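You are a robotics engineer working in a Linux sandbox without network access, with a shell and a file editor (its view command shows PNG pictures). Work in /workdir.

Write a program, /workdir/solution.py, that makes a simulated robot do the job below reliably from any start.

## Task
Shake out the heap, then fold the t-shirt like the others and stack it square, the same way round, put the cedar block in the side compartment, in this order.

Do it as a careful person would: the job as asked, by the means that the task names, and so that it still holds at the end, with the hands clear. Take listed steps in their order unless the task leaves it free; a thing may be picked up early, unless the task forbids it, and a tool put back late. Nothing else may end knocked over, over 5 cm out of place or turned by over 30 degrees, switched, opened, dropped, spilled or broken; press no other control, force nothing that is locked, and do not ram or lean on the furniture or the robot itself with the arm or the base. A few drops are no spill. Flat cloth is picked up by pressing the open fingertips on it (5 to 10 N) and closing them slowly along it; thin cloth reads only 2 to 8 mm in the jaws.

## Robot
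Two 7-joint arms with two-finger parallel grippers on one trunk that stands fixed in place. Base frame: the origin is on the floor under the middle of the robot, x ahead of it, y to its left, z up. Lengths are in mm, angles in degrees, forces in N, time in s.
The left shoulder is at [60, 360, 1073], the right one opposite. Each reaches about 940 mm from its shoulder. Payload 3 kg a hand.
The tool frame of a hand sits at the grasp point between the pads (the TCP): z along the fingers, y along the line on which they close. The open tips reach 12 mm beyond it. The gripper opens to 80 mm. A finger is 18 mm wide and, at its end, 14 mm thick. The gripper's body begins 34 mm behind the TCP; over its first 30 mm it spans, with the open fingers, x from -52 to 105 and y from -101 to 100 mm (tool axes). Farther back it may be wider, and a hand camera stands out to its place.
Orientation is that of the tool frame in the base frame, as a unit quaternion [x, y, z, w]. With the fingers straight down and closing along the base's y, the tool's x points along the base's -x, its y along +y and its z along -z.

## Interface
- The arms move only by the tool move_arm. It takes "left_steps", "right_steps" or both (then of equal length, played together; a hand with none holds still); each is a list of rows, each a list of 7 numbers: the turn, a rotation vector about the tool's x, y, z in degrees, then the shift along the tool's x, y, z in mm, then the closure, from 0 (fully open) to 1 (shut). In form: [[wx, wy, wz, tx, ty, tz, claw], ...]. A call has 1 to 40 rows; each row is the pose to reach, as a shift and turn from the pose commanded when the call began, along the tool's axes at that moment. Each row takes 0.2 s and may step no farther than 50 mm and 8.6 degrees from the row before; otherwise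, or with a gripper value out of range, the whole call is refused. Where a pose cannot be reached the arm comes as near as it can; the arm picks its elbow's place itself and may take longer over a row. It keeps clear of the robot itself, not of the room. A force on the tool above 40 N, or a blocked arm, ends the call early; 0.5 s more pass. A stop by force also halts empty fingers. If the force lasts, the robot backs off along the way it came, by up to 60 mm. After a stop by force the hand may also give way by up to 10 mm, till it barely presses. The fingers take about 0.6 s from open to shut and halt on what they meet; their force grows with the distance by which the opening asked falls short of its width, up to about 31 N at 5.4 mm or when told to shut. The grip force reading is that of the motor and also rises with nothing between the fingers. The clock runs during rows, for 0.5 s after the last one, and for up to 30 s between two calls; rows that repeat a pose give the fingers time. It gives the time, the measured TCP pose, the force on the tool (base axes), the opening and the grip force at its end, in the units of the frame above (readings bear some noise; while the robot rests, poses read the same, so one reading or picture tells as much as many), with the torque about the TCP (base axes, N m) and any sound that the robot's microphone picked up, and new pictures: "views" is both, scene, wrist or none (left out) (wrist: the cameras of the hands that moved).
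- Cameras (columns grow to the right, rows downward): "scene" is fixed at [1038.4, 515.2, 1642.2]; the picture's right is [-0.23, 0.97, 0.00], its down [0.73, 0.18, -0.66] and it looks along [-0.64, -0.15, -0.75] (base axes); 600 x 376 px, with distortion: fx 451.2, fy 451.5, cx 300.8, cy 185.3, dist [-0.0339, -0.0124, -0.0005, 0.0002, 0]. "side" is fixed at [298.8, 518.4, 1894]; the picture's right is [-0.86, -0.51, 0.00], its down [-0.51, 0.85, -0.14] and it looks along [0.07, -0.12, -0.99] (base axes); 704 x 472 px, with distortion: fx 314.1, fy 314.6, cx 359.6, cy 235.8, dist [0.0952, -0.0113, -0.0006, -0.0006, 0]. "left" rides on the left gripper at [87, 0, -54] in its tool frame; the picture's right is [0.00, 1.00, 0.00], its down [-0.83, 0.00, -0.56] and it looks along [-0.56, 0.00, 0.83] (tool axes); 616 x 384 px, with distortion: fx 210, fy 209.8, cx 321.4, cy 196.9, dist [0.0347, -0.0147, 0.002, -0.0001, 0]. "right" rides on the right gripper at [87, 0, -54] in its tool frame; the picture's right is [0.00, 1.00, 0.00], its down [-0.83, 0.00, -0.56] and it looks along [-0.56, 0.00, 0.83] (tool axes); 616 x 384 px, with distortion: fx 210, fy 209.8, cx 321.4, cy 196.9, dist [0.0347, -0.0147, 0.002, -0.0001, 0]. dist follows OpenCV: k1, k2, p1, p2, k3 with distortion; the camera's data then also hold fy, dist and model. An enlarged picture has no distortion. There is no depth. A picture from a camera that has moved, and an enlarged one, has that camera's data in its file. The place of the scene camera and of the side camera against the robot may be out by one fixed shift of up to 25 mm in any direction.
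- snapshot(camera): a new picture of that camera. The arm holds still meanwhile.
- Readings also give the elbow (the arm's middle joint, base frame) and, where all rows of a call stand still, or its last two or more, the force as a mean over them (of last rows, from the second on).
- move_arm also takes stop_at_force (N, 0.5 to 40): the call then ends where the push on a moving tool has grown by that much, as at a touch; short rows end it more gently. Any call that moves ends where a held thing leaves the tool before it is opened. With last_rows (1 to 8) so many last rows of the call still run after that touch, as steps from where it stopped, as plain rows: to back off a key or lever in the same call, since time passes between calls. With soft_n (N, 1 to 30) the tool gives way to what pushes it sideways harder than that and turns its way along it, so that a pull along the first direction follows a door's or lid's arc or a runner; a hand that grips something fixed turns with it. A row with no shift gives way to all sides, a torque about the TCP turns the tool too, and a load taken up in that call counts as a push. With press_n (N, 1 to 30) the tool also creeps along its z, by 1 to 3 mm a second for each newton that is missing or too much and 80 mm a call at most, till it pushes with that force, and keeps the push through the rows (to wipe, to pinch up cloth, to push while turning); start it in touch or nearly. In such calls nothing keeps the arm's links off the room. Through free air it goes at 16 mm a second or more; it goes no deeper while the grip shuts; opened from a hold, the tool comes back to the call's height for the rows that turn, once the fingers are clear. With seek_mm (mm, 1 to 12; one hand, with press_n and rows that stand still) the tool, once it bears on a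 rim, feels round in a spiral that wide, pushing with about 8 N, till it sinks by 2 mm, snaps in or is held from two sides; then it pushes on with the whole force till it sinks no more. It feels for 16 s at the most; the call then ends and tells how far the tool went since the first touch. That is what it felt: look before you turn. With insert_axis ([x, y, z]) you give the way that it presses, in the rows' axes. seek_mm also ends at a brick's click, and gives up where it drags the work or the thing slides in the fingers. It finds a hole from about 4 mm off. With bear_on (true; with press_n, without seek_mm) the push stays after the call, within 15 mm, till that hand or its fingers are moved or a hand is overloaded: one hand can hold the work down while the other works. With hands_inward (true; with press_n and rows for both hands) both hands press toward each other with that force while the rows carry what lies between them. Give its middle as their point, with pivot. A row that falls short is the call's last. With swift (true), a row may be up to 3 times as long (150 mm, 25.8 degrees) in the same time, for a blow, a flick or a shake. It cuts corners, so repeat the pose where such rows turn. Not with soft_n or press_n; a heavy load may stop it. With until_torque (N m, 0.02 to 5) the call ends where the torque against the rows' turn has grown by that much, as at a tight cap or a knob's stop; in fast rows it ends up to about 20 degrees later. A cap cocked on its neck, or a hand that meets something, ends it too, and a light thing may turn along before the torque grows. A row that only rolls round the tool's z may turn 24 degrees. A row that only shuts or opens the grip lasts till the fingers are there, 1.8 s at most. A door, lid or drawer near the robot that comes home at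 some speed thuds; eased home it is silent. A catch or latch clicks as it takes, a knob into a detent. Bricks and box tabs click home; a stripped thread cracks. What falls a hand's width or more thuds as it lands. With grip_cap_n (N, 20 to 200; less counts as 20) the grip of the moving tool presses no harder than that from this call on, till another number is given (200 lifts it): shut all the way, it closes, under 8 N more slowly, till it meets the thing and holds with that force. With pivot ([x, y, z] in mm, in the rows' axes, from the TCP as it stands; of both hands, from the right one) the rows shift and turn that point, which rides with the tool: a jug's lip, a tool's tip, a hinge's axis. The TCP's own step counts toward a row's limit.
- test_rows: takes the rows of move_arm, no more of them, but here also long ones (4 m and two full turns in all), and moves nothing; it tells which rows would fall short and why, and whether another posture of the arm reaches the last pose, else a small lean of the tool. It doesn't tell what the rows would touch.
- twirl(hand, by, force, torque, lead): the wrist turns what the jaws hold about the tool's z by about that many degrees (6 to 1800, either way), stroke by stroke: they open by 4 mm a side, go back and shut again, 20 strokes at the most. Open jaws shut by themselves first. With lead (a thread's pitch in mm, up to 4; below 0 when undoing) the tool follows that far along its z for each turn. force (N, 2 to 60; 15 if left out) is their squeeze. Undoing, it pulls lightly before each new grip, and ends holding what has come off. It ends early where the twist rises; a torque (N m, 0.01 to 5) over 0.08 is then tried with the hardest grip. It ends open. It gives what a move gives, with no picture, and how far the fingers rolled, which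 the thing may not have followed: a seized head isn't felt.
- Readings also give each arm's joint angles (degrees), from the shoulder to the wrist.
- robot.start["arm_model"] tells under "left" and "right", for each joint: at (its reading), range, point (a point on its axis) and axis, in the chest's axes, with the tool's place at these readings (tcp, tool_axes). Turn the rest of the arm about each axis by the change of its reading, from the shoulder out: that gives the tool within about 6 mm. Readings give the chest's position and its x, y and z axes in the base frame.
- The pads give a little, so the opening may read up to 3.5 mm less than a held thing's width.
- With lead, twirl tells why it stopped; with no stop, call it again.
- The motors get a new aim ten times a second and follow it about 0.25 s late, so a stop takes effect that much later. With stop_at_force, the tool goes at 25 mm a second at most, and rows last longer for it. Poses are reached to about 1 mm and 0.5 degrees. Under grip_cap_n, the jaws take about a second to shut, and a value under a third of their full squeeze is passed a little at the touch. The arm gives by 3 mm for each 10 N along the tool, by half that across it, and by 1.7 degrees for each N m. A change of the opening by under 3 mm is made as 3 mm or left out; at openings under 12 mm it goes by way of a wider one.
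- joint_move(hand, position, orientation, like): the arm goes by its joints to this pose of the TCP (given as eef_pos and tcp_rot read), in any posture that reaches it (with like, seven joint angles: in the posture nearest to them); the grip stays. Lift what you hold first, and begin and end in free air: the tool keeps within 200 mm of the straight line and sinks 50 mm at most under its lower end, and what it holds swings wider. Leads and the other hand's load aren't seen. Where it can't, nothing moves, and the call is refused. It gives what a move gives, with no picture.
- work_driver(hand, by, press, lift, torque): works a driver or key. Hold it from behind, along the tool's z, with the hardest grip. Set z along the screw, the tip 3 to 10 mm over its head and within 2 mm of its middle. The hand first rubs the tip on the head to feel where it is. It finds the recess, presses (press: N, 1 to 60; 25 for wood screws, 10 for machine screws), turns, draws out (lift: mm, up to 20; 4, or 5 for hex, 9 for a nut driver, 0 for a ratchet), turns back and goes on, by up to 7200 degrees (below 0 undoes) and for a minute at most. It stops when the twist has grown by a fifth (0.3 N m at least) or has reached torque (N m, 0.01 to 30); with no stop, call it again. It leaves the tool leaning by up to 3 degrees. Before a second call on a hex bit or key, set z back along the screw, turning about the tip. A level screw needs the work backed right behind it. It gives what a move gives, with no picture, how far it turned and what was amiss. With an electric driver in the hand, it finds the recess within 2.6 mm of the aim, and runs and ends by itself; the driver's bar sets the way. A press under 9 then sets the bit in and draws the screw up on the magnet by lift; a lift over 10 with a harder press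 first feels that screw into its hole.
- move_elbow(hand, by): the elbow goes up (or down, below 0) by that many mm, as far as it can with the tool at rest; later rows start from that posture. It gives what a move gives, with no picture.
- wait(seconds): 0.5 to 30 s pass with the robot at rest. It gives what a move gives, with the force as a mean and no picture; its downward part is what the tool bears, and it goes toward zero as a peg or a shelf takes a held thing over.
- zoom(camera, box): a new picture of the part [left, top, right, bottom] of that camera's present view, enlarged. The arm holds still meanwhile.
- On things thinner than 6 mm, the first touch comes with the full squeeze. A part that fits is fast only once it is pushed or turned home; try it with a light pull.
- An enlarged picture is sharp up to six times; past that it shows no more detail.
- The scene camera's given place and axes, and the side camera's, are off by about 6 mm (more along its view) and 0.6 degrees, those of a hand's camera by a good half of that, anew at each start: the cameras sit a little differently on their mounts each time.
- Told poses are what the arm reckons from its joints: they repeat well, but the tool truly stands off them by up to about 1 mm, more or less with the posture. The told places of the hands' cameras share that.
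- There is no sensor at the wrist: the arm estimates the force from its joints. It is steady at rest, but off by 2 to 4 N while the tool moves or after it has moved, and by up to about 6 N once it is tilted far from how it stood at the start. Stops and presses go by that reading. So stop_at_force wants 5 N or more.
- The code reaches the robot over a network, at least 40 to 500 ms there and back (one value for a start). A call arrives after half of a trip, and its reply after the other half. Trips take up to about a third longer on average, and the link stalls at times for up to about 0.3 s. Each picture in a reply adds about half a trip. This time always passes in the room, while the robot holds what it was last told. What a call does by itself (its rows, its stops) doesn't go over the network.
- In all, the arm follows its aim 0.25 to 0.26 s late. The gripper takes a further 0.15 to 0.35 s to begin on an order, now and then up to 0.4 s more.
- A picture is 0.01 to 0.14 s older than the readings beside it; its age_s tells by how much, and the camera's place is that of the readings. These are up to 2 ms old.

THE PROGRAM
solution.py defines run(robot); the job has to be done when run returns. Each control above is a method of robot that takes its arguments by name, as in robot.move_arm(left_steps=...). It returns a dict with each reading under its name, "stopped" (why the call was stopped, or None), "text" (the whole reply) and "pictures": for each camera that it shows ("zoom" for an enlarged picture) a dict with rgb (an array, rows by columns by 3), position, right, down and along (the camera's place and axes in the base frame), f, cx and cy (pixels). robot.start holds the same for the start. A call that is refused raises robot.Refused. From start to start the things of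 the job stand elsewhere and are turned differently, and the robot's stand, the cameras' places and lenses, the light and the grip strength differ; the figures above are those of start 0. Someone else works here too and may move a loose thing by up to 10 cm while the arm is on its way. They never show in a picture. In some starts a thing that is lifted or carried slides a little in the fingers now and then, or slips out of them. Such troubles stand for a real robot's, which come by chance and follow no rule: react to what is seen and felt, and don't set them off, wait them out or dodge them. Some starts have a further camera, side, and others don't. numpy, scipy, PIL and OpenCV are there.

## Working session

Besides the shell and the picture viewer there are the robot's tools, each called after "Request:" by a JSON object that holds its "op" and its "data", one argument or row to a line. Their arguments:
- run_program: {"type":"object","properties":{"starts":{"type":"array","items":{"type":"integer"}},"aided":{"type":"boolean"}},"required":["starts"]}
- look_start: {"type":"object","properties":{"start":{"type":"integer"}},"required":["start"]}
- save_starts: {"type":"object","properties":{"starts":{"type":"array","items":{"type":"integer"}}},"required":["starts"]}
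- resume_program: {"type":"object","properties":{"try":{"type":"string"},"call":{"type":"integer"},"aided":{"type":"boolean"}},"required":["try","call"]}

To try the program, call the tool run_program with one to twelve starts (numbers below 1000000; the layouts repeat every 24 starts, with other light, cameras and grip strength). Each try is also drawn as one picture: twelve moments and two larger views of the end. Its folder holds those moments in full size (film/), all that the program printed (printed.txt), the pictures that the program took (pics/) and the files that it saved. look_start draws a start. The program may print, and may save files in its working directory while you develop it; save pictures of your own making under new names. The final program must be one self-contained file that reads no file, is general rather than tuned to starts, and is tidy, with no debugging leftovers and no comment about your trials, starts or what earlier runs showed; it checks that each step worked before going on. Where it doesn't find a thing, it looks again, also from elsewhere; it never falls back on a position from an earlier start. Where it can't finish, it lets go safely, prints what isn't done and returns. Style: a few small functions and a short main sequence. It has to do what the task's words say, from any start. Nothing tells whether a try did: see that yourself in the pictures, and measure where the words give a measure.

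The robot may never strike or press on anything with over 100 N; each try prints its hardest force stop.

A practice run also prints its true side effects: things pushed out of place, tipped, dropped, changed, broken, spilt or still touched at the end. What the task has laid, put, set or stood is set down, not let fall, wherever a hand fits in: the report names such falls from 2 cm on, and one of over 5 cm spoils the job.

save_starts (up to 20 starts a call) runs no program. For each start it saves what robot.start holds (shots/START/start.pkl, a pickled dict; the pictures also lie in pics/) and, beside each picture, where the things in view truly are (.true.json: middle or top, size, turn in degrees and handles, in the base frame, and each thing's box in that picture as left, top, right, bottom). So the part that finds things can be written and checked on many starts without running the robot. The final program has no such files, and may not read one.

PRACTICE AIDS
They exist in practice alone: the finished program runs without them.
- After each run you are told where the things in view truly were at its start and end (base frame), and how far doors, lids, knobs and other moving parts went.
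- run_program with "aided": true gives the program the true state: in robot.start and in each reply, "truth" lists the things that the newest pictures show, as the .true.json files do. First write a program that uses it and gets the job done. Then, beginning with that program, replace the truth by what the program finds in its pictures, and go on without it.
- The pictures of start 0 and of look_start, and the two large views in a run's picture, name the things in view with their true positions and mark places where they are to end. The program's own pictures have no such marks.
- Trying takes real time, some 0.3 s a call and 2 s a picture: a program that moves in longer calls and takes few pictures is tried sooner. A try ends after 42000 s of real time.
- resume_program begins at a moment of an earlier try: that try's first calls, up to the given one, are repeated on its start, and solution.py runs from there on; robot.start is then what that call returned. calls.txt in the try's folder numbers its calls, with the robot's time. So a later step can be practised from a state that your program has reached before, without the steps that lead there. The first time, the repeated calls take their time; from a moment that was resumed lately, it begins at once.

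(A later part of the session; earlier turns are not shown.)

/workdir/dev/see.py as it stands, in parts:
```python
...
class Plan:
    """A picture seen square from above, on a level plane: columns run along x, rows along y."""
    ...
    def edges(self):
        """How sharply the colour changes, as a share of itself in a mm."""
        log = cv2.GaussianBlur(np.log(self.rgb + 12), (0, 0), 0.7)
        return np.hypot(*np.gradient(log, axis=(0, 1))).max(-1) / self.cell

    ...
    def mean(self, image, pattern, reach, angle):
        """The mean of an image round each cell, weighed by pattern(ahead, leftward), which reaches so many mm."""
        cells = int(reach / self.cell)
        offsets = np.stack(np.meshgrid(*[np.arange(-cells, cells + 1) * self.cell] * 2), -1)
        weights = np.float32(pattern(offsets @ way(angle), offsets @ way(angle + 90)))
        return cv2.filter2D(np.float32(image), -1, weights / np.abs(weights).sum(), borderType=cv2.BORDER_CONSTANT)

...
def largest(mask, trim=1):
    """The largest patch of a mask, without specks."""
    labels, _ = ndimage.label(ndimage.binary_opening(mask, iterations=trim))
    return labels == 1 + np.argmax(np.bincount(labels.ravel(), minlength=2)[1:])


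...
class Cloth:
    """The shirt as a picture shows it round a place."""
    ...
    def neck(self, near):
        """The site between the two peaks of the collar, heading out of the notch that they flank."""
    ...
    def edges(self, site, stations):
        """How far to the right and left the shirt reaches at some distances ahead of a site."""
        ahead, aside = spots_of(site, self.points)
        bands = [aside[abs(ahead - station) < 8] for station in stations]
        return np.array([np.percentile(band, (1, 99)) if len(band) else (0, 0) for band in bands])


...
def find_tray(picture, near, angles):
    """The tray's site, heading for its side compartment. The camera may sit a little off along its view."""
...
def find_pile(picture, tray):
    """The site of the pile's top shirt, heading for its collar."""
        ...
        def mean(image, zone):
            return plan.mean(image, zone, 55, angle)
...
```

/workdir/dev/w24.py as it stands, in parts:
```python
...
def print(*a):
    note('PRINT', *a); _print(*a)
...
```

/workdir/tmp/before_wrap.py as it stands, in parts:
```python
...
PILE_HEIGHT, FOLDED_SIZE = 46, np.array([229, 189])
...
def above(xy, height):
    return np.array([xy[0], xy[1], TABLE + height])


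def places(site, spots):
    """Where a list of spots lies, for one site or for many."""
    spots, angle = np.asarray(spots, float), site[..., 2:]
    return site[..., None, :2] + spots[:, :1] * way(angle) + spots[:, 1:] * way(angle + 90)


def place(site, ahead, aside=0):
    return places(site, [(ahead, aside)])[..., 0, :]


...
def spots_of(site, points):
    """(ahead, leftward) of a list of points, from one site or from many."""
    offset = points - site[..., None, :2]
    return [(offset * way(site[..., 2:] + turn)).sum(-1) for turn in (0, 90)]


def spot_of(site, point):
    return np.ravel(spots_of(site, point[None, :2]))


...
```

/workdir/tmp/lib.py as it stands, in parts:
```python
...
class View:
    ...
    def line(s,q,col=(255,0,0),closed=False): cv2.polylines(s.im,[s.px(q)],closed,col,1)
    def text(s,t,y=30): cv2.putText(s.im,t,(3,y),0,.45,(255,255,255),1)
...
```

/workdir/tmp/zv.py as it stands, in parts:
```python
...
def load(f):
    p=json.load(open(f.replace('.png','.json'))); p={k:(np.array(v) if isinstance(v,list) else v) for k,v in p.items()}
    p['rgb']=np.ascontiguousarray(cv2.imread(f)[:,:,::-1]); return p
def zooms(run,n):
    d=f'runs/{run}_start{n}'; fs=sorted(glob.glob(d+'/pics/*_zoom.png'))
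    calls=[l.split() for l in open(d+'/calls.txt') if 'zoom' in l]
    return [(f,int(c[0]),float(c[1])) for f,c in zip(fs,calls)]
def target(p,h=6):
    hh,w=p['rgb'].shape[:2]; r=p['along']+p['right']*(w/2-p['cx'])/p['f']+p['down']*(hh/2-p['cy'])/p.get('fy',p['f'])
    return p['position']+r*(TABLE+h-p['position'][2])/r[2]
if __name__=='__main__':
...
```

View /workdir/tmp/b.png

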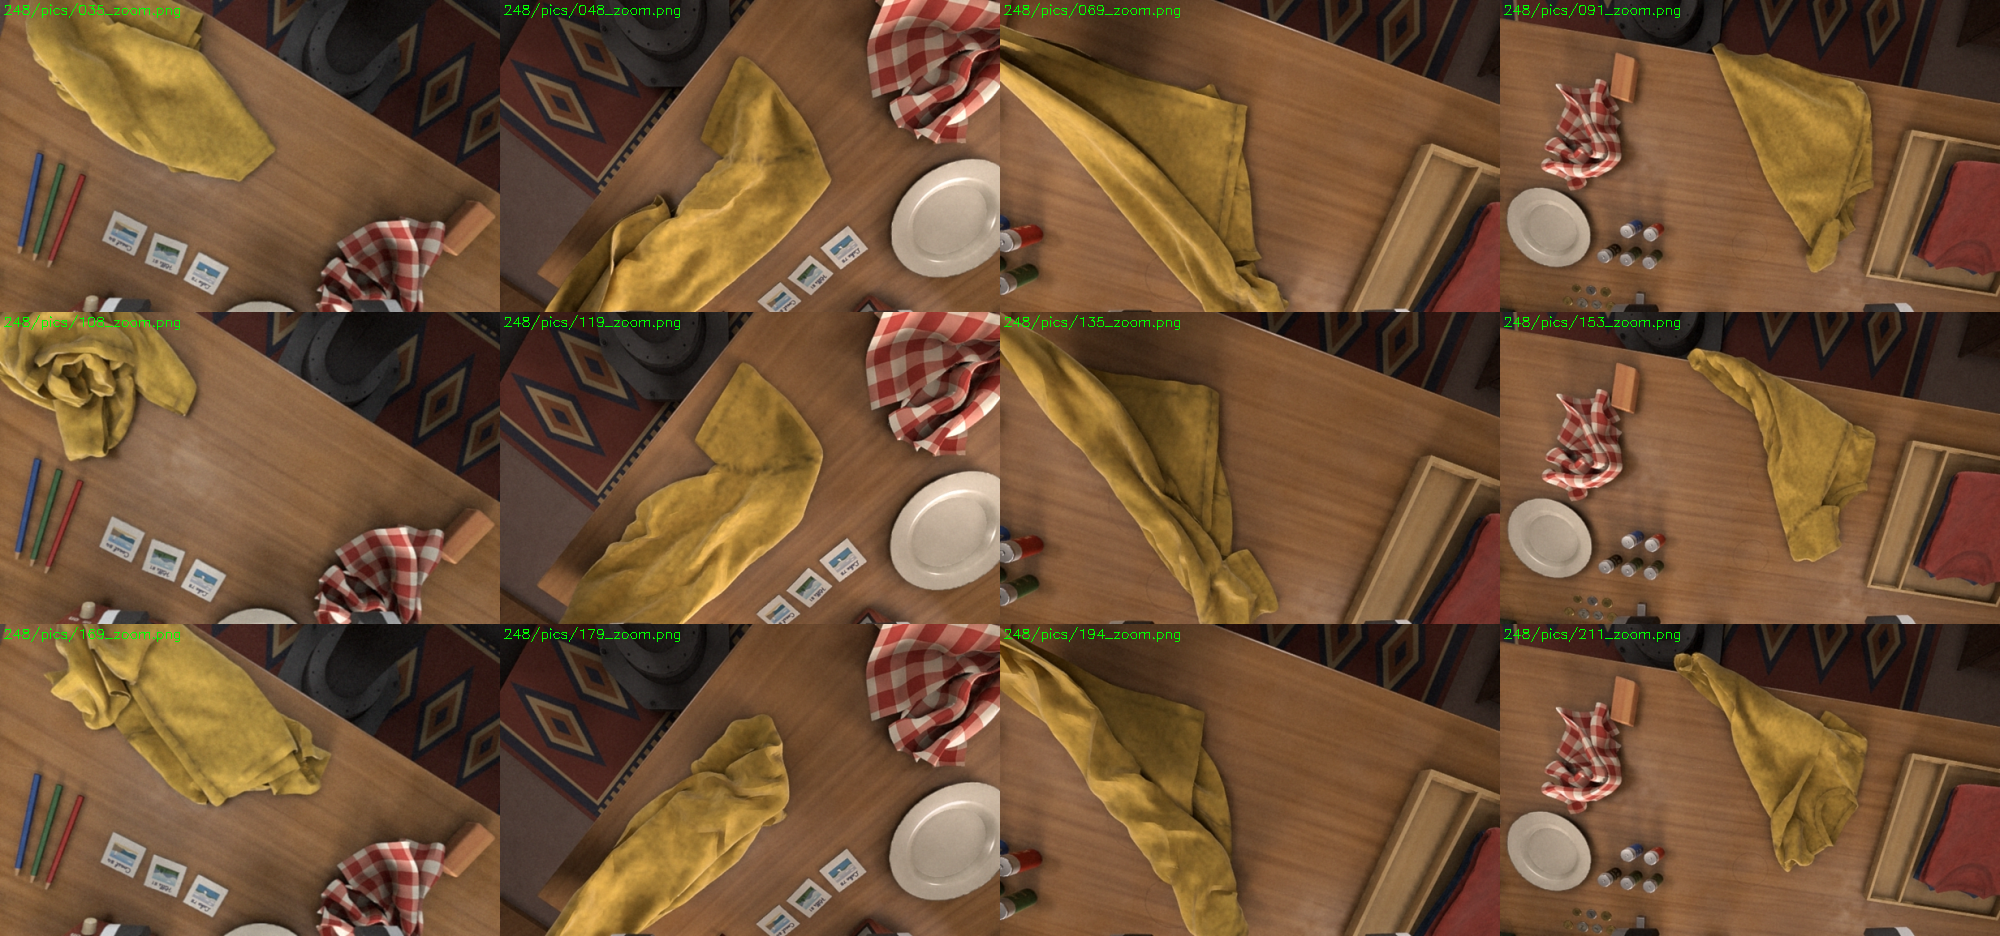

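View /workdir/tmp/a.png

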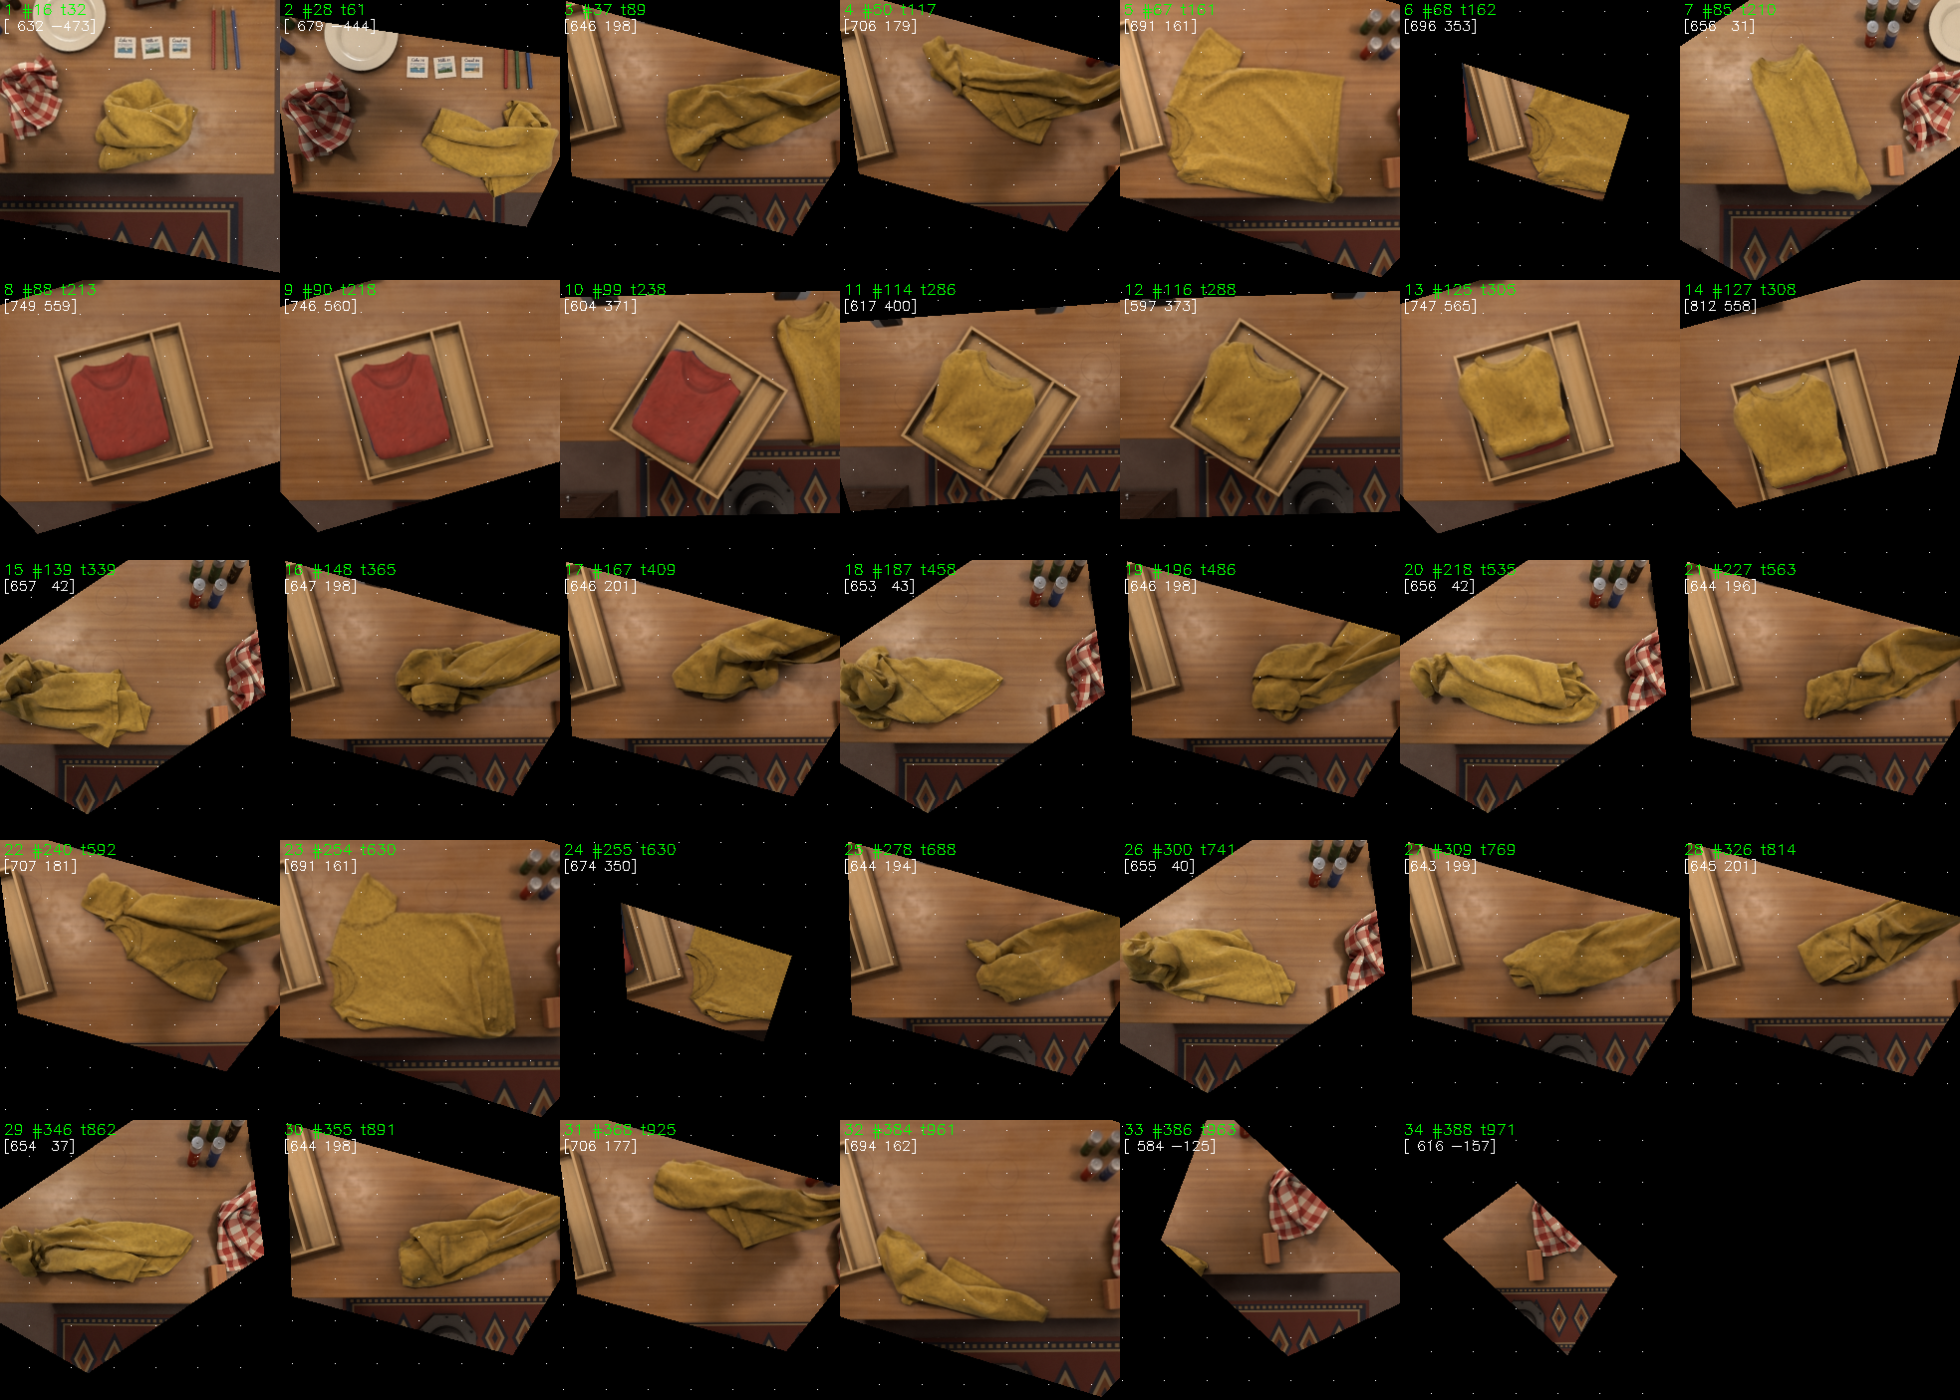

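```bash
cd /workdir; cat > tmp/st.py <<'E'
from zv import *
ims=[]
for n in range(240,252):
    Z=zooms('026',n); P=[load(f) for f,c,t in Z]
    for i in range(8,len(Z)-1):
        p=P[i]; cen=target(p,22)
        pl=Plan(p,above(cen,40),120,3)
        if pl.red.mean()>0.4:
            q=P[i+1]; pl2=Plan(q,above(target(q,60),60),100,3)
            if pl2.yellow.mean()>0.5:
                tray=find_tray(p,cen,range(0,360,3)); pile=find_pile(p,tray)
                red=Plan(p,above(tray,40),240,1.5); rp=red.xy[largest(red.red,3)]
                rl,rh=np.percentile(spots_of(pile,rp),(0,100),1)
                level=60; cloth=Cloth(q,above(pile,level),260)
                low, high = np.percentile(spots_of(pile, cloth.points), (0, 100), 1)
                misfit = np.abs([high - low - FOLDED_SIZE, high - FOLDED_SIZE / 2, low + FOLDED_SIZE / 2]).max()
                bulge = abs(np.median(cloth.edges(pile, range(-90, 91, 15)), 0) - (low[1], high[1])).max()
                try: collar=round(spot_of(pile, cloth.neck(place(pile, FOLDED_SIZE[0] / 2)))[1])
                except Failure: collar=None
                print(n,i+1,'t',Z[i+1][2],'red',rh-rl,'low',low,'high',high,'size',high-low,'misfit',round(misfit),'bulge',round(bulge),'collar',collar,'pile',np.int32(pile),'cam',np.int32(q['position']))
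                v=View(q,above(pile,60),170,390,f'{n}/{i+1}'); v.line(places(pile,[(114,94),(114,-94),(-114,-94),(-114,94)]),(255,0,0),True); v.text(f'{np.int32(high-low)} m{misfit:.0f} b{bulge:.0f} c{collar}'); ims.append(cv2.resize(v.im,(390,390)))
while len(ims)%5: ims.append(ims[0]*0)
cv2.imwrite('tmp/a.png',np.vstack([np.hstack(ims[i:i+5]) for i in range(0,len(ims),5)]))
E
cd tmp; python3 st.py 2>&1 | tail -20
```

```text
240 12 t 299.2 red [219.7 182.2] low [-119.8 -105.8] high [124.8  91.5] size [244.6 197.3] misfit 16 bulge 12 collar -21 pile [369 525 350] cam [ 412  546 1162]
241 11 t 300.7 red [225.3 188.3] low [-110.   -94.7] high [123.7 100.6] size [233.7 195.3] misfit 9 bulge 8 collar 10 pile [486 452 338] cam [ 486  453 1162]
242 11 t 306.9 red [215.3 183.8] low [-109.6  -77. ] high [110.1 106.2] size [219.7 183.2] misfit 18 bulge 11 collar 12 pile [680 382 326] cam [ 651  380 1162]
243 11 t 347.8 red [216.7 180.8] low [-117.7 -104.8] high [107.4 103.2] size [225.1 208. ] misfit 19 bulge 14 collar -9 pile [320 561 354] cam [ 375  604 1162]
244 11 t 286.3 red [215.6 181.4] low [-105.2  -94.2] high [109.1 110.6] size [214.3 204.8] misfit 16 bulge 18 collar 2 pile [639 404 329] cam [ 638  403 1162]
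245 11 t 305.6 red [217.4 185. ] low [-119.3  -96.2] high [119.6  90.1] size [239.  186.3] misfit 10 bulge 10 collar -10 pile [629 435 328] cam [ 630  435 1162]
246 12 t 303.2 red [218.  180.7] low [-106.4 -127.6] high [109.7  97.8] size [216.1 225.4] misfit 36 bulge 14 collar -12 pile [490 457 339] cam [ 490  458 1162]
246 31 t 775.3 red [216.  182.5] low [-108.   -92.6] high [113.4 100. ] size [221.4 192.5] misfit 8 bulge 14 collar 10 pile [491 446 333] cam [ 491  447 1162]
247 11 t 271.4 red [216.7 181.5] low [-112.6  -95. ] high [111.2  96.4] size [223.9 191.5] misfit 5 bulge 13 collar -20 pile [642 340 305] cam [ 642  339 1162]
249 11 t 248.6 red [216.9 182.6] low [-123.   -96.7] high [115.2 102.6] size [238.2 199.4] misfit 10 bulge 16 collar -14 pile [627 437 329] cam [ 627  438 1162]
250 11 t 263.8 red [219.4 185. ] low [-115.   -91.8] high [113.4  85.1] size [228.4 177. ] misfit 12 bulge 15 collar -1 pile [637 401 329] cam [ 638  401 1162]
251 11 t 267.8 red [216.8 181.6] low [-107.6  -75.5] high [118.9  96.6] size [226.5 172.1] misfit 19 bulge 6 collar 0 pile [728 273 337] cam [ 670  282 1162]
```

View /workdir/tmp/a.png

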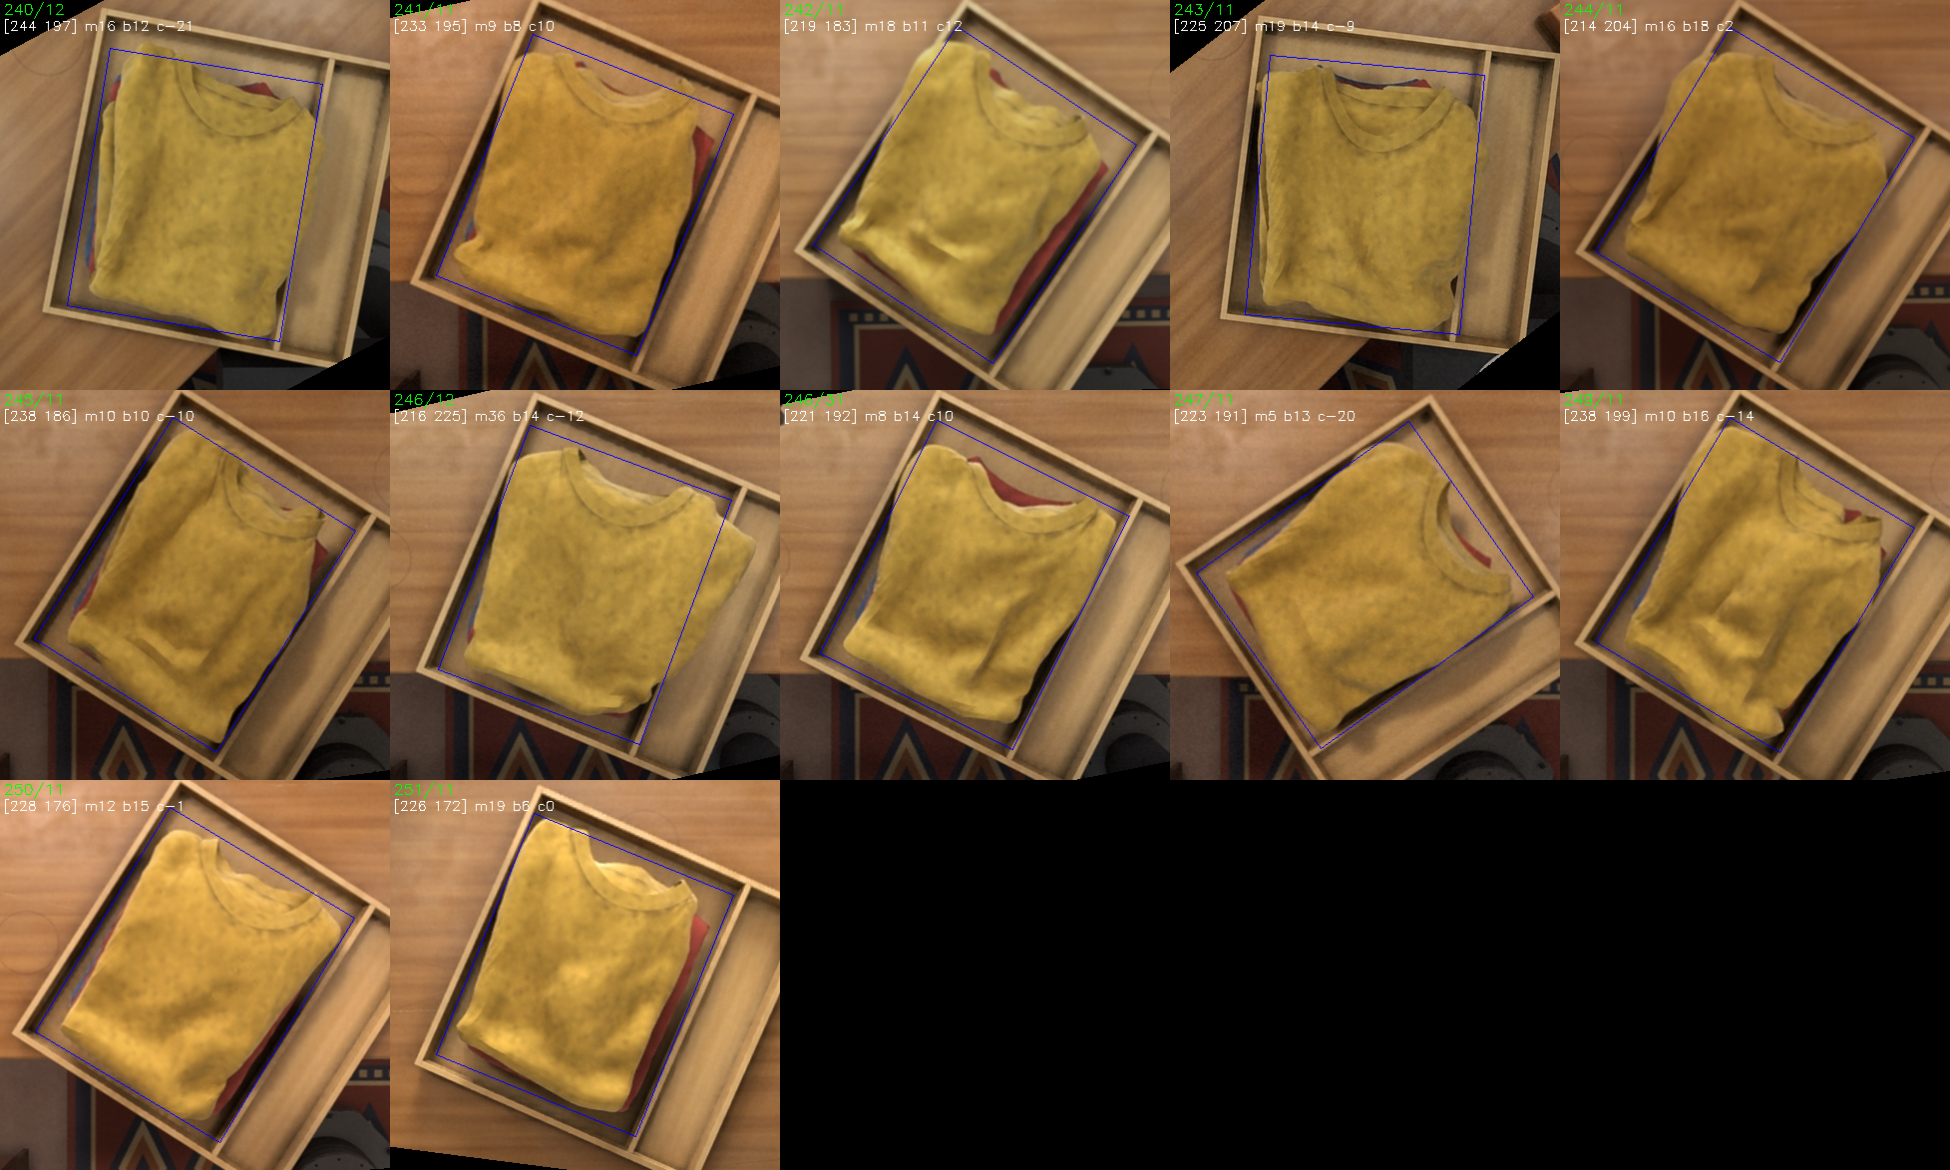

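```bash
cd /workdir && wc -l dev/core.py dev/see.py dev/job.py solution.py && cat dev/job.py | head -420
```

```text
   326 dev/core.py
   232 dev/see.py
   764 dev/job.py
  1304 solution.py
  2626 total


# ---------------------------------------------------------------- the table

class Bench:
    """What is known of the table and the things on it, and the arms that work there.

    `hanger` is the site of a shoulder of the shirt, heading out of the cloth, or None while none is known.
    `twist` is the right hand's yaw against the way it drags the shirt by a hem corner, so that the far sleeve trails.
    """

    def __init__(self, arms, nearer):
        self.arms, self.hanger, self.twist = arms, None, 0
        self.rest = {h: viewing(h, above((640 - nearer, (400 - nearer) * SIDE[h]), 0), 480, 0) for h in HANDS}
        self.lookouts = {"left": pose(self.rest["left"][:3], 85, 5 * way(85)),
                         "right": viewing("right", above((680, 0), 0), 480, 0)}
        self.look_round()
        self.map_table()
        pile = self.patch("red")
        hand = nearest_hand(pile)
        self.rest[hand] = viewing(hand, above(pile, 0), 440)
        self.photograph(self.rest)
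        self.map_table()
        pile = self.patch("red")
        picture = arms.photo(hand, above(pile, TRAY_HEIGHT), 260)
        self.home = self.tray = find_tray(picture, pile, range(0, 360, 3))
        pile = find_pile(picture, self.tray)
        self.pile_spot = (*spot_of(self.tray, pile), wrap(pile[2] - self.tray[2]))
        self.shirt, self.block = self.patch("yellow"), self.likeliest_block()
        self.map_room()
        note("bench", self.home, pile, self.shirt, self.block)

    def photograph(self, poses):
        self.arms.move({h: [q] for h, q in poses.items()}, step=100)
        self.pictures += [self.arms.photo(h) for h in poses]
        self.plans = [Plan(picture, above((500, 100), 0), (700, 1200), 4) for picture in self.pictures]

    def look_round(self):
        """Take new pictures of the whole table from several places."""
        self.pictures = []
        for hand in reversed(HANDS):
            self.withdraw(hand)
        for poses in (self.rest, self.lookouts):
            self.photograph(poses)

    def map_table(self):
        """Work out where the table top lies and where it is bare."""
        self.plan = self.plans[0]
        self.near = np.minimum(*(radius(h, self.plan.xy) for h in HANDS)) < 950
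        self.views = np.sum([plan.seen for plan in self.plans], 0)
        votes = np.sum([bare_wood(plan) for plan in self.plans], 0)
        bare = votes > 0
        heap = max((largest(plan.yellow & self.near, 6) for plan in self.plans), key=np.sum)
        labels, _ = ndimage.label(bare)
        overlap = np.bincount(labels[bare & convex_hull(largest(bare) | heap)], minlength=labels.max() + 1)
        self.bare = bare & ((overlap > 0.2 * np.bincount(labels.ravel())) | (overlap > 1000))[labels]
        agreed = ndimage.binary_opening(self.bare & (votes > self.views / 2), iterations=2)
        self.inland = distance_inside(convex_hull(agreed), self.plan.cell) + 4

    def patch(self, colour):
        """The middle of the largest patch of a colour on the table within reach."""
        patches = [largest(getattr(plan, colour) & self.near & (self.inland > -100), 6) for plan in self.plans]
        patches = [self.plan.xy[p].mean(0) for p in patches if p.sum() > max(0.6 * max(map(np.sum, patches)), 900)]
        if not patches:
            raise Failure(f"no {colour} shirt is to be seen")
        return np.median(patches, 0)

    def likeliest_block(self):
        finds = []
        for picture in self.pictures:
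            plan = Plan(picture, above((600, 100), BLOCK[2]), (400, 800), 3.5)
            allowed = (self.depth(plan.xy) > 10) & (norm(plan.xy - picture["position"][:2]) < 550)
            finds.append(find_block(plan, allowed & (outside(self.tray, *TRAY_AREA, plan.xy) > 12), range(0, 180, 10)))
        note("blocks", *[(round(float(s), 2), site) for s, site in finds])
        support = [score + sum(max(s, 0) for s, other in finds if norm(other[:2] - site[:2]) < 25)
                   for score, site in finds]
        return finds[np.argmax(support)][1]

    def map_room(self):
        """Work out how far each place is from the things that stay; the heap and the tray do not count."""
        xy = self.plan.xy
        heap = np.sum([plan.yellow for plan in self.plans], 0) >= np.maximum(self.views, 1) / 2
        heap = ndimage.binary_dilation(largest(heap & (norm(xy - self.shirt) < 250)), iterations=6)
        taken = (self.inland > 12) & ~self.bare & ~heap & (outside(self.home, *TRAY_AREA, xy) > 30)
        taken = ndimage.binary_opening(taken) | (outside(self.block, (-35, 35), (-17, 17), xy) < 4)
        self.clear = distance_inside(~taken, self.plan.cell)

    def depth(self, points):
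        """How far points lie inside the table's edge."""
        return self.plan.value(self.inland, points)

    def room(self, points, tray=True):
        """How far points lie from other things; an overlap counts fourfold."""
        room = self.plan.value(self.clear, points)
        for site in (self.home, self.tray) if tray else ():
            room = np.minimum(room, outside(site, *TRAY_AREA, points))
        return np.minimum(room, 4 * room)

    def leeway(self, hand, points):
        """How far points lie from the other hand's arm at its rest."""
        arm = np.linspace(SHOULDER[OTHER[hand]][:2], self.rest[OTHER[hand]][:2], 7)
        return norm(points[..., None, :] - arm).min(-1)

    def level(self, point):
        """The height of the cloth at a point: on the table or on the pile."""
        return 8 + PILE_HEIGHT * (outside(self.tray, *TRAY_AREA, point[None, :2])[0] < -15)

    def hindrance(self, hand, points, level):
        """By how much points are too far off, too near the table's edge or too near other things to be gripped."""
        room = self.room(points, tray=level < TRAY_HEIGHT)
        return np.maximum((radius(hand, points) - 812, 25 - self.depth(points), 45 - room), 0).max(0)

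    def check_clear(self, point, level):
        if self.room(point[None], tray=False)[0] < -20 and level < TRAY_HEIGHT:
            raise Failure("something else stands where the shirt seems to be")

    def pile(self, tray):
        return site_at(tray, *self.pile_spot)

    def withdraw(self, hand):
        if not self.arms.holds(hand) and norm(self.arms[hand][:3] - self.rest[hand][:3]) > 20:
            self.arms.go(hand, self.rest[hand])

    def look(self, point, size, height, hand=None):
        """An enlarged picture of a circle round a point, from above."""
        hand = hand or min(HANDS, key=lambda h: norm(self.rest[h][:2] - point[:2]))
        self.withdraw(OTHER[hand])
        with suppress(Failure):
            self.arms.go(hand, viewing(hand, above(point, height), max(300, 1.7 * size)))
        return self.arms.photo(hand, above(point, height), size)


def nearest_hand(point):
    return min(HANDS, key=lambda h: radius(h, point))


def study_table(arms):
    for nearer in (0, 60):
        with suppress(Failure):
            return Bench(arms, nearer)
    return Bench(arms, 120)


# ---------------------------------------------------------------- choosing where to work

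def best_sites(margins, count=1):
    """The sites that keep all of margins(*sites) widest."""
    random = np.random.default_rng(0)
    sites = random.uniform([250, -800, -180], [950, 900, 180], (4000 * count ** 2, count, 3))
    for spread in 0.8 ** np.arange(16):
        narrowest = np.array([m.reshape(len(sites), -1).min(1) for m in margins(*sites.swapaxes(0, 1))])
        order = np.argsort(np.logaddexp.reduce(-narrowest / 12, 0))[:80]
        best, margin = sites[order[0]], narrowest[:, order[0]]
        scatter = random.normal(size=(960, count, 3)) * spread * [60, 60, 20]
        sites = np.vstack([sites[order], np.repeat(sites[order], 12, 0) + scatter])
    note("site", best.ravel(), np.round(margin).astype(int))
    return best


def reach(hand, points, limit, least=380):
    """How far points lie within a hand's reach, and not too near either shoulder."""
    return np.min([limit - radius(hand, points), radius(hand, points) - least, radius(OTHER[hand], points) - 235], 0)


def apart(left, right):
    """How far each of two hands at these points keeps to its own side of the other's arm."""
    margins = []
    for hand, own, other in (("left", left, right), ("right", right, left)):
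        out, offset = unit(own - SHOULDER[hand][:2]), other - own
        margins.append(SIDE[hand] * (offset[..., 0] * out[..., 1] - offset[..., 1] * out[..., 0])
                       + np.maximum((offset * out).sum(-1), 0))
    return np.minimum(*margins)


def plan_trail(bench, holder, taker, run):
    """Where one hand can draw the shirt out, for itself or the other to take the trailing tip."""
    held_up = taker == "left"

    def margins(site):
        tip, end = places(site, [(10, 0), (50, 0)] if held_up else [(50, 0), (140, 0)]), place(site, run)
        lane = places(site, grid((-45, run) if held_up else (0, run + 50), (-70, 70)))
        yield from (reach(holder, site[..., :2], 900), reach(holder, end, 900 if held_up else 910))
        yield from (reach(taker, tip, 810), bench.room(lane), bench.depth(tip) - 50)
        yield bench.depth(end) + 60 if held_up else 2 * (bench.depth(places(site, [(120, 0), (run, 0)])) - 90)
        yield bench.leeway(holder, places(site, [(0, 0), (150, 0)])) - 220
        if holder == "right":
            yield apart(tip[..., 0, :], end) - 120 if held_up else 55 - 70 * way(site[..., 2])[..., 1]
    return best_sites(margins)[0]


def plan_run_up(bench, hand, site):
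    """Where a hand can begin to drag the shirt toward a site: as far off and as straight behind it as there is room."""
    def worth(turn, length):
        entry = site_at(site, 0, turn=turn)
        start, lane = place(entry, -length), places(entry, grid((-length, 0), (-50, 50)))
        room = min(bench.room(lane, tray=False).min(), bench.depth(start[None])[0] - 20,
                   reach(hand, start, 900, 280), bench.leeway(hand, start) - 215, 0)
        return room + (length - abs(turn)) / 10
    turn, length = max(product(range(-60, 61, 20), (0, 50, 100, 150)), key=lambda option: worth(*option))
    note("run-up", turn, length, round(worth(turn, length)))
    return place(site_at(site, 0, turn=turn), -length)


def plan_spread(bench, side, gap, run, cloth, pinches):
    """Where both hands can lay the shirt down along a site, the left one on the given side of it."""
    def margins(site):
        tracks = {h: places(site, [(0, side * SIDE[h] * gap / 2), (run, side * SIDE[h] * gap / 2)]) for h in HANDS}
        yield from (reach(h, tracks[h], np.array([915, 900 if run < 300 else 865])) for h in HANDS)
        yield apart(*tracks.values()) - 120
        yield from (bench.room(places(site, cloth)), bench.depth(places(site, cloth)) + 60)
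        for hand, spot in pinches.items():
            yield from (reach(hand, place(site, *spot), 810), bench.depth(place(site, *spot)) - 45)
    return best_sites(margins)[0]


def tray_margins(bench, tray, strip):
    """The margins of a site for the tray: a free way there, firm support, and the pile within reach of both hands."""
    points = places(tray, grid(*TRAY_AREA))
    for share in (0, 0.25, 0.5, 0.75):
        on_its_way = points + share * (places(bench.home, grid(*TRAY_AREA)) - points)
        yield np.minimum(bench.room(on_its_way, tray=False), 2 * outside(strip, *STRIP_AREA, on_its_way))
    yield 2 * outside(tray, *TRAY_AREA, places(strip, grid(*STRIP_AREA)))
    yield from (3 * (bench.depth(tray[..., :2]) - 68), 3 * (70 - abs(wrap(tray[..., 2] - bench.home[2]))))
    yield reach(nearest_hand(bench.home), place(tray, TRAY_WALL), 780, 255)
    laying = {h: places(bench.pile(tray), [(ahead, SIDE[h] * LIFT_GAP / 2) for ahead in LAYING]) for h in HANDS}
    yield from (reach(h, laying[h], np.array([925, 900]), 315) for h in HANDS)
    yield apart(*laying.values()) - 30


def plan_strip(bench):
    """Where to fold the strip, so that the tray can come near enough to take it."""
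    def margins(strip, tray):
        points = places(strip, grid(*STRIP_AREA))
        yield from (bench.room(points), (bench.depth(points) + 110) / 2.5)
        yield 2 * (bench.depth(places(strip, [(-20, -70), (-20, 70), (200, -55), (200, 55)])) - 25)
        folding = {h: places(strip, [(16 + 195 * SIDE[h], aside) for aside in (85, -110)]) for h in HANDS}
        lifting = {h: place(strip, 0, 103 * SIDE[h]) for h in HANDS}
        for h in HANDS:
            yield from (reach(h, folding[h], np.array([870, 922]), 330), 1.5 * reach(h, lifting[h], 795))
        yield from (apart(*folding.values()) - 90, apart(*lifting.values()) - 80)
        yield from tray_margins(bench, tray, strip)
    return best_sites(margins, 2)[0]


# ---------------------------------------------------------------- handling cloth

def pinch(arms, poses, thickness=1.5, elbow_out=0):
    """Press the open fingertips on cloth and close them along it; again, wider, if they catch under a thickness."""
    for hand, q in poses.items():
        arms.go(hand, shifted(q, -130 * rotation(q)[:, 2]), elbow_out)
    for push, least in ((8, thickness), (10, 0.6)):
        arms.move({h: [q] for h, q in poses.items()}, step=35)
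        if any(arms[h][2] > q[2] + 7 for h, q in poses.items()):
            raise Failure("a finger came down on something hard")
        shares = [0, *np.linspace(0, 1, round(11 - 10 * min(q[6] for q in poses.values()))), 1]
        if arms.play({h: [shifted(arms[h], (*way(q[3]) * 0.6 * (row % 2), 0), np.interp(share, (0, 1), (q[6], SHUT)))
                          for row, share in enumerate(shares)] for h, q in poses.items()}, press_n=push):
            arms.grip(poses, SHUT)
        poses = {h: shifted(q, claw=max(q[6] - 0.12, OPEN)) for h, q in poses.items() if not arms.holds(h, least)}
        if not poses:
            return
        arms.grip(poses, float(min(q[6] for q in poses.values())))
    raise Failure("the fingers caught no cloth")


def check_hold(arms, hands):
    if not all(arms.holds(h) for h in hands):
        raise Failure("the shirt slipped from the fingers")


def shake(arms, hands):
    arms.move({h: [shifted(arms[h], (0, 0, -90 * low)) for low in (1, 1, 0, 0) * 2] for h in hands}, step=100)
    check_hold(arms, hands)


def held_line(arms):
    """The middle between the hands, the heading from the right one to the left one, and their distance."""
    left, right = arms["left"][:3], arms["right"][:3]
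    return (left + right)[:2] / 2, heading(left - right), norm(left - right)


def carry(arms, stops, across, gap, floor=0, tilt=0, **options):
    """Move both hands through (middle, height) stops, a gap apart along the heading `across`."""
    here, now, _ = held_line(arms)
    turn = wrap(across - now)
    height = (arms["left"][2] + arms["right"][2]) / 2 - TABLE
    shares = np.linspace(0, 1, int(abs(turn) / 20) + 2)[1:]
    stops = ([(here + s * (stops[0][0] - here), height + s * (stops[0][1] - height), s * turn) for s in shares]
             + [(middle, height, turn) for middle, height in stops[1:]])
    goals = {h: [] for h in HANDS}
    for middle, height, turned in stops:
        outward = {h: SIDE[h] * way(now + turned) for h in HANDS}
        for _ in range(3):
            points = {h: above(middle + outward[h] * gap / 2, height) for h in HANDS}
            poses = {h: reaching(h, points[h], arms[h][3] + turned, floor, -tilt * outward[h]) for h in HANDS}
            middle = middle + sum(poses[h][:2] - points[h][:2] for h in HANDS)
        for h in HANDS:
            goals[h].append(poses[h])
    arms.move(goals, **options)
    check_hold(arms, HANDS)


def hang_out(arms, middle, across, height, shortest, longest):
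    """Raise what both hands hold, bring it over a place, pull it taut and shake it. Returns its taut length."""
    here, now, gap = held_line(arms)
    gap, length = min(gap, longest - 40) - 10, 0
    carry(arms, [(here, height)], now, gap)
    carry(arms, [(middle, height)], across, gap)
    for _ in range(4):
        carry(arms, [(middle, height)], across, longest, stop_at_force=6)
        before, length = length, held_line(arms)[2]
        note("taut", round(gap), round(length))
        carry(arms, [(middle, height)], across, length - 10)
        if not before + 8 < length < shortest:
            break
    shake(arms, HANDS)
    return length


def lay_down(arms, site, hang, low):
    """Lay what hangs between both hands down along a site, its lower edge first."""
    _, across, gap = held_line(arms)
    stops = [(site[:2], hang + 10)] + [(site[:2], hang)] * 2 + [(place(site, hang - low), low)]
    carry(arms, stops, across, gap - 5, step=35)


def trail(bench, hand, taker, hang, stops, twist=None):
    """Lift the shirt with one hand, shake it, and drag it from a height through (ahead, height) stops.

    Its lowest tip trails behind. `twist` is the hand's yaw against the drag. Returns the site of the stops.
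    """
    arms, run = bench.arms, stops[-1][0]
    site = plan_trail(bench, hand, taker, run)
    start, yaw = plan_run_up(bench, hand, site), azimuth(hand, site)
    if twist is not None:
        yaw += wrap(site[2] + twist - yaw + 45 * SIDE[hand]) - 45 * SIDE[hand]
    bench.withdraw(OTHER[hand])
    arms.move({hand: [reaching(hand, above(arms[hand], 570), arms[hand][3])]})
    shake(arms, [hand])
    arms.move({hand: [reaching(hand, above(start, height), yaw) for height in (565, hang, hang)]})
    bench.shirt = place(site, 0.7 * run)
    arms.move({hand: [reaching(hand, above(place(site, ahead), height), yaw) for ahead, height in stops]}, step=40)
    check_hold(arms, [hand])
    return site


def put_down(bench, hand, hang=470):
    """Shake the shirt with the hand that holds it, drag it straight and let go. Returns the site of its lowest tip."""
    site = trail(bench, hand, "right", hang, [(150, hang - 80), (350, max(hang - 215, 30)), (350, 30)])
    bench.arms.let_go([hand])
    return site_at(site, 120, turn=180)


def take_edge(bench, hand, site, lane=200, from_neck=0):
    """Pinch the shirt just inside its foremost point in a lane along a site; farther in if that catches nothing.

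    With `from_neck`, the lane runs that far to the left of the neck, if the collar shows.
    """
    level = bench.level(site)
    for size in (32, 55):
        cloth = Cloth(bench.look(site, 200, level, hand), above(site, level), 300)
        bench.shirt = cloth.points.mean(0)
        ahead, aside = spots_of(site, cloth.outline)
        if from_neck:
            with suppress(Failure):
                aside -= spot_of(site, cloth.neck(place(site, -15, -from_neck)))[1] + from_neck
        hindrance = bench.hindrance(hand, cloth.outline, level)
        edge = cloth.outline[np.argmax(ahead - 2 * np.maximum(abs(aside) - lane, 0) - 3 * hindrance)]
        point = cloth.inside(edge, size)
        note("tip", hand, point, size, bench.hindrance(hand, edge[None], level))
        bench.check_clear(point, level)
        out = azimuth(hand, point)
        closing = 90 + (out if size < 40 else heading(edge - point))
        with suppress(Failure):
            return pinch(bench.arms, {hand: gripping(hand, above(point, level + 16), closing, out)})
    raise Failure("the edge of the shirt could not be picked up")


def hand_for(point):
    return "right" if radius("right", point) < 800 else nearest_hand(point)


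def locate_shirt(bench):
    """The points that the shirt covers, seen from above it."""
    for _ in range(4):
        level, before = bench.level(bench.shirt) + 17, bench.shirt
        try:
            points = Cloth(bench.look(before, 300, level, hand_for(before)), above(before, level), 420).points
        except Failure:
            bench.look_round()
            bench.shirt = bench.patch("yellow")
            continue
        bench.shirt = points.mean(0)
        if norm(before - bench.shirt) < 150:
            return points
    raise Failure("the shirt does not stay where it is seen")


def grab_heap(bench):
    """Take hold of the shirt by its middle. Returns the hand, and how far the shirt will hang down from it."""
    arms, points = bench.arms, locate_shirt(bench)
    hand, level = hand_for(bench.shirt), bench.level(bench.shirt)
    point = points[np.argmin(norm(points - bench.shirt) + 5 * bench.hindrance(hand, points, level))]
    bench.check_clear(point, level)
    out = azimuth(hand, point)
    q = shifted(gripping(hand, above(point, level + 34), out + 90, out), claw=OPEN)
    bench.withdraw(OTHER[hand])
    arms.go(hand, shifted(q, (0, 0, 100)))
    arms.move({hand: [shifted(q, (0, 0, 40))]})
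    arms.move({hand: [q]}, stop_at_force=8)
    arms.grip([hand], SHUT)
    if not arms.holds(hand, 1.5):
        arms.grip([hand], PINCH)
        pinch(arms, {hand: arms[hand]})
    return hand, min(norm(points - point).max() + 95 + 2 * norm(point - bench.shirt), 470)


# ---------------------------------------------------------------- the tray

def locate_tray(bench):
```

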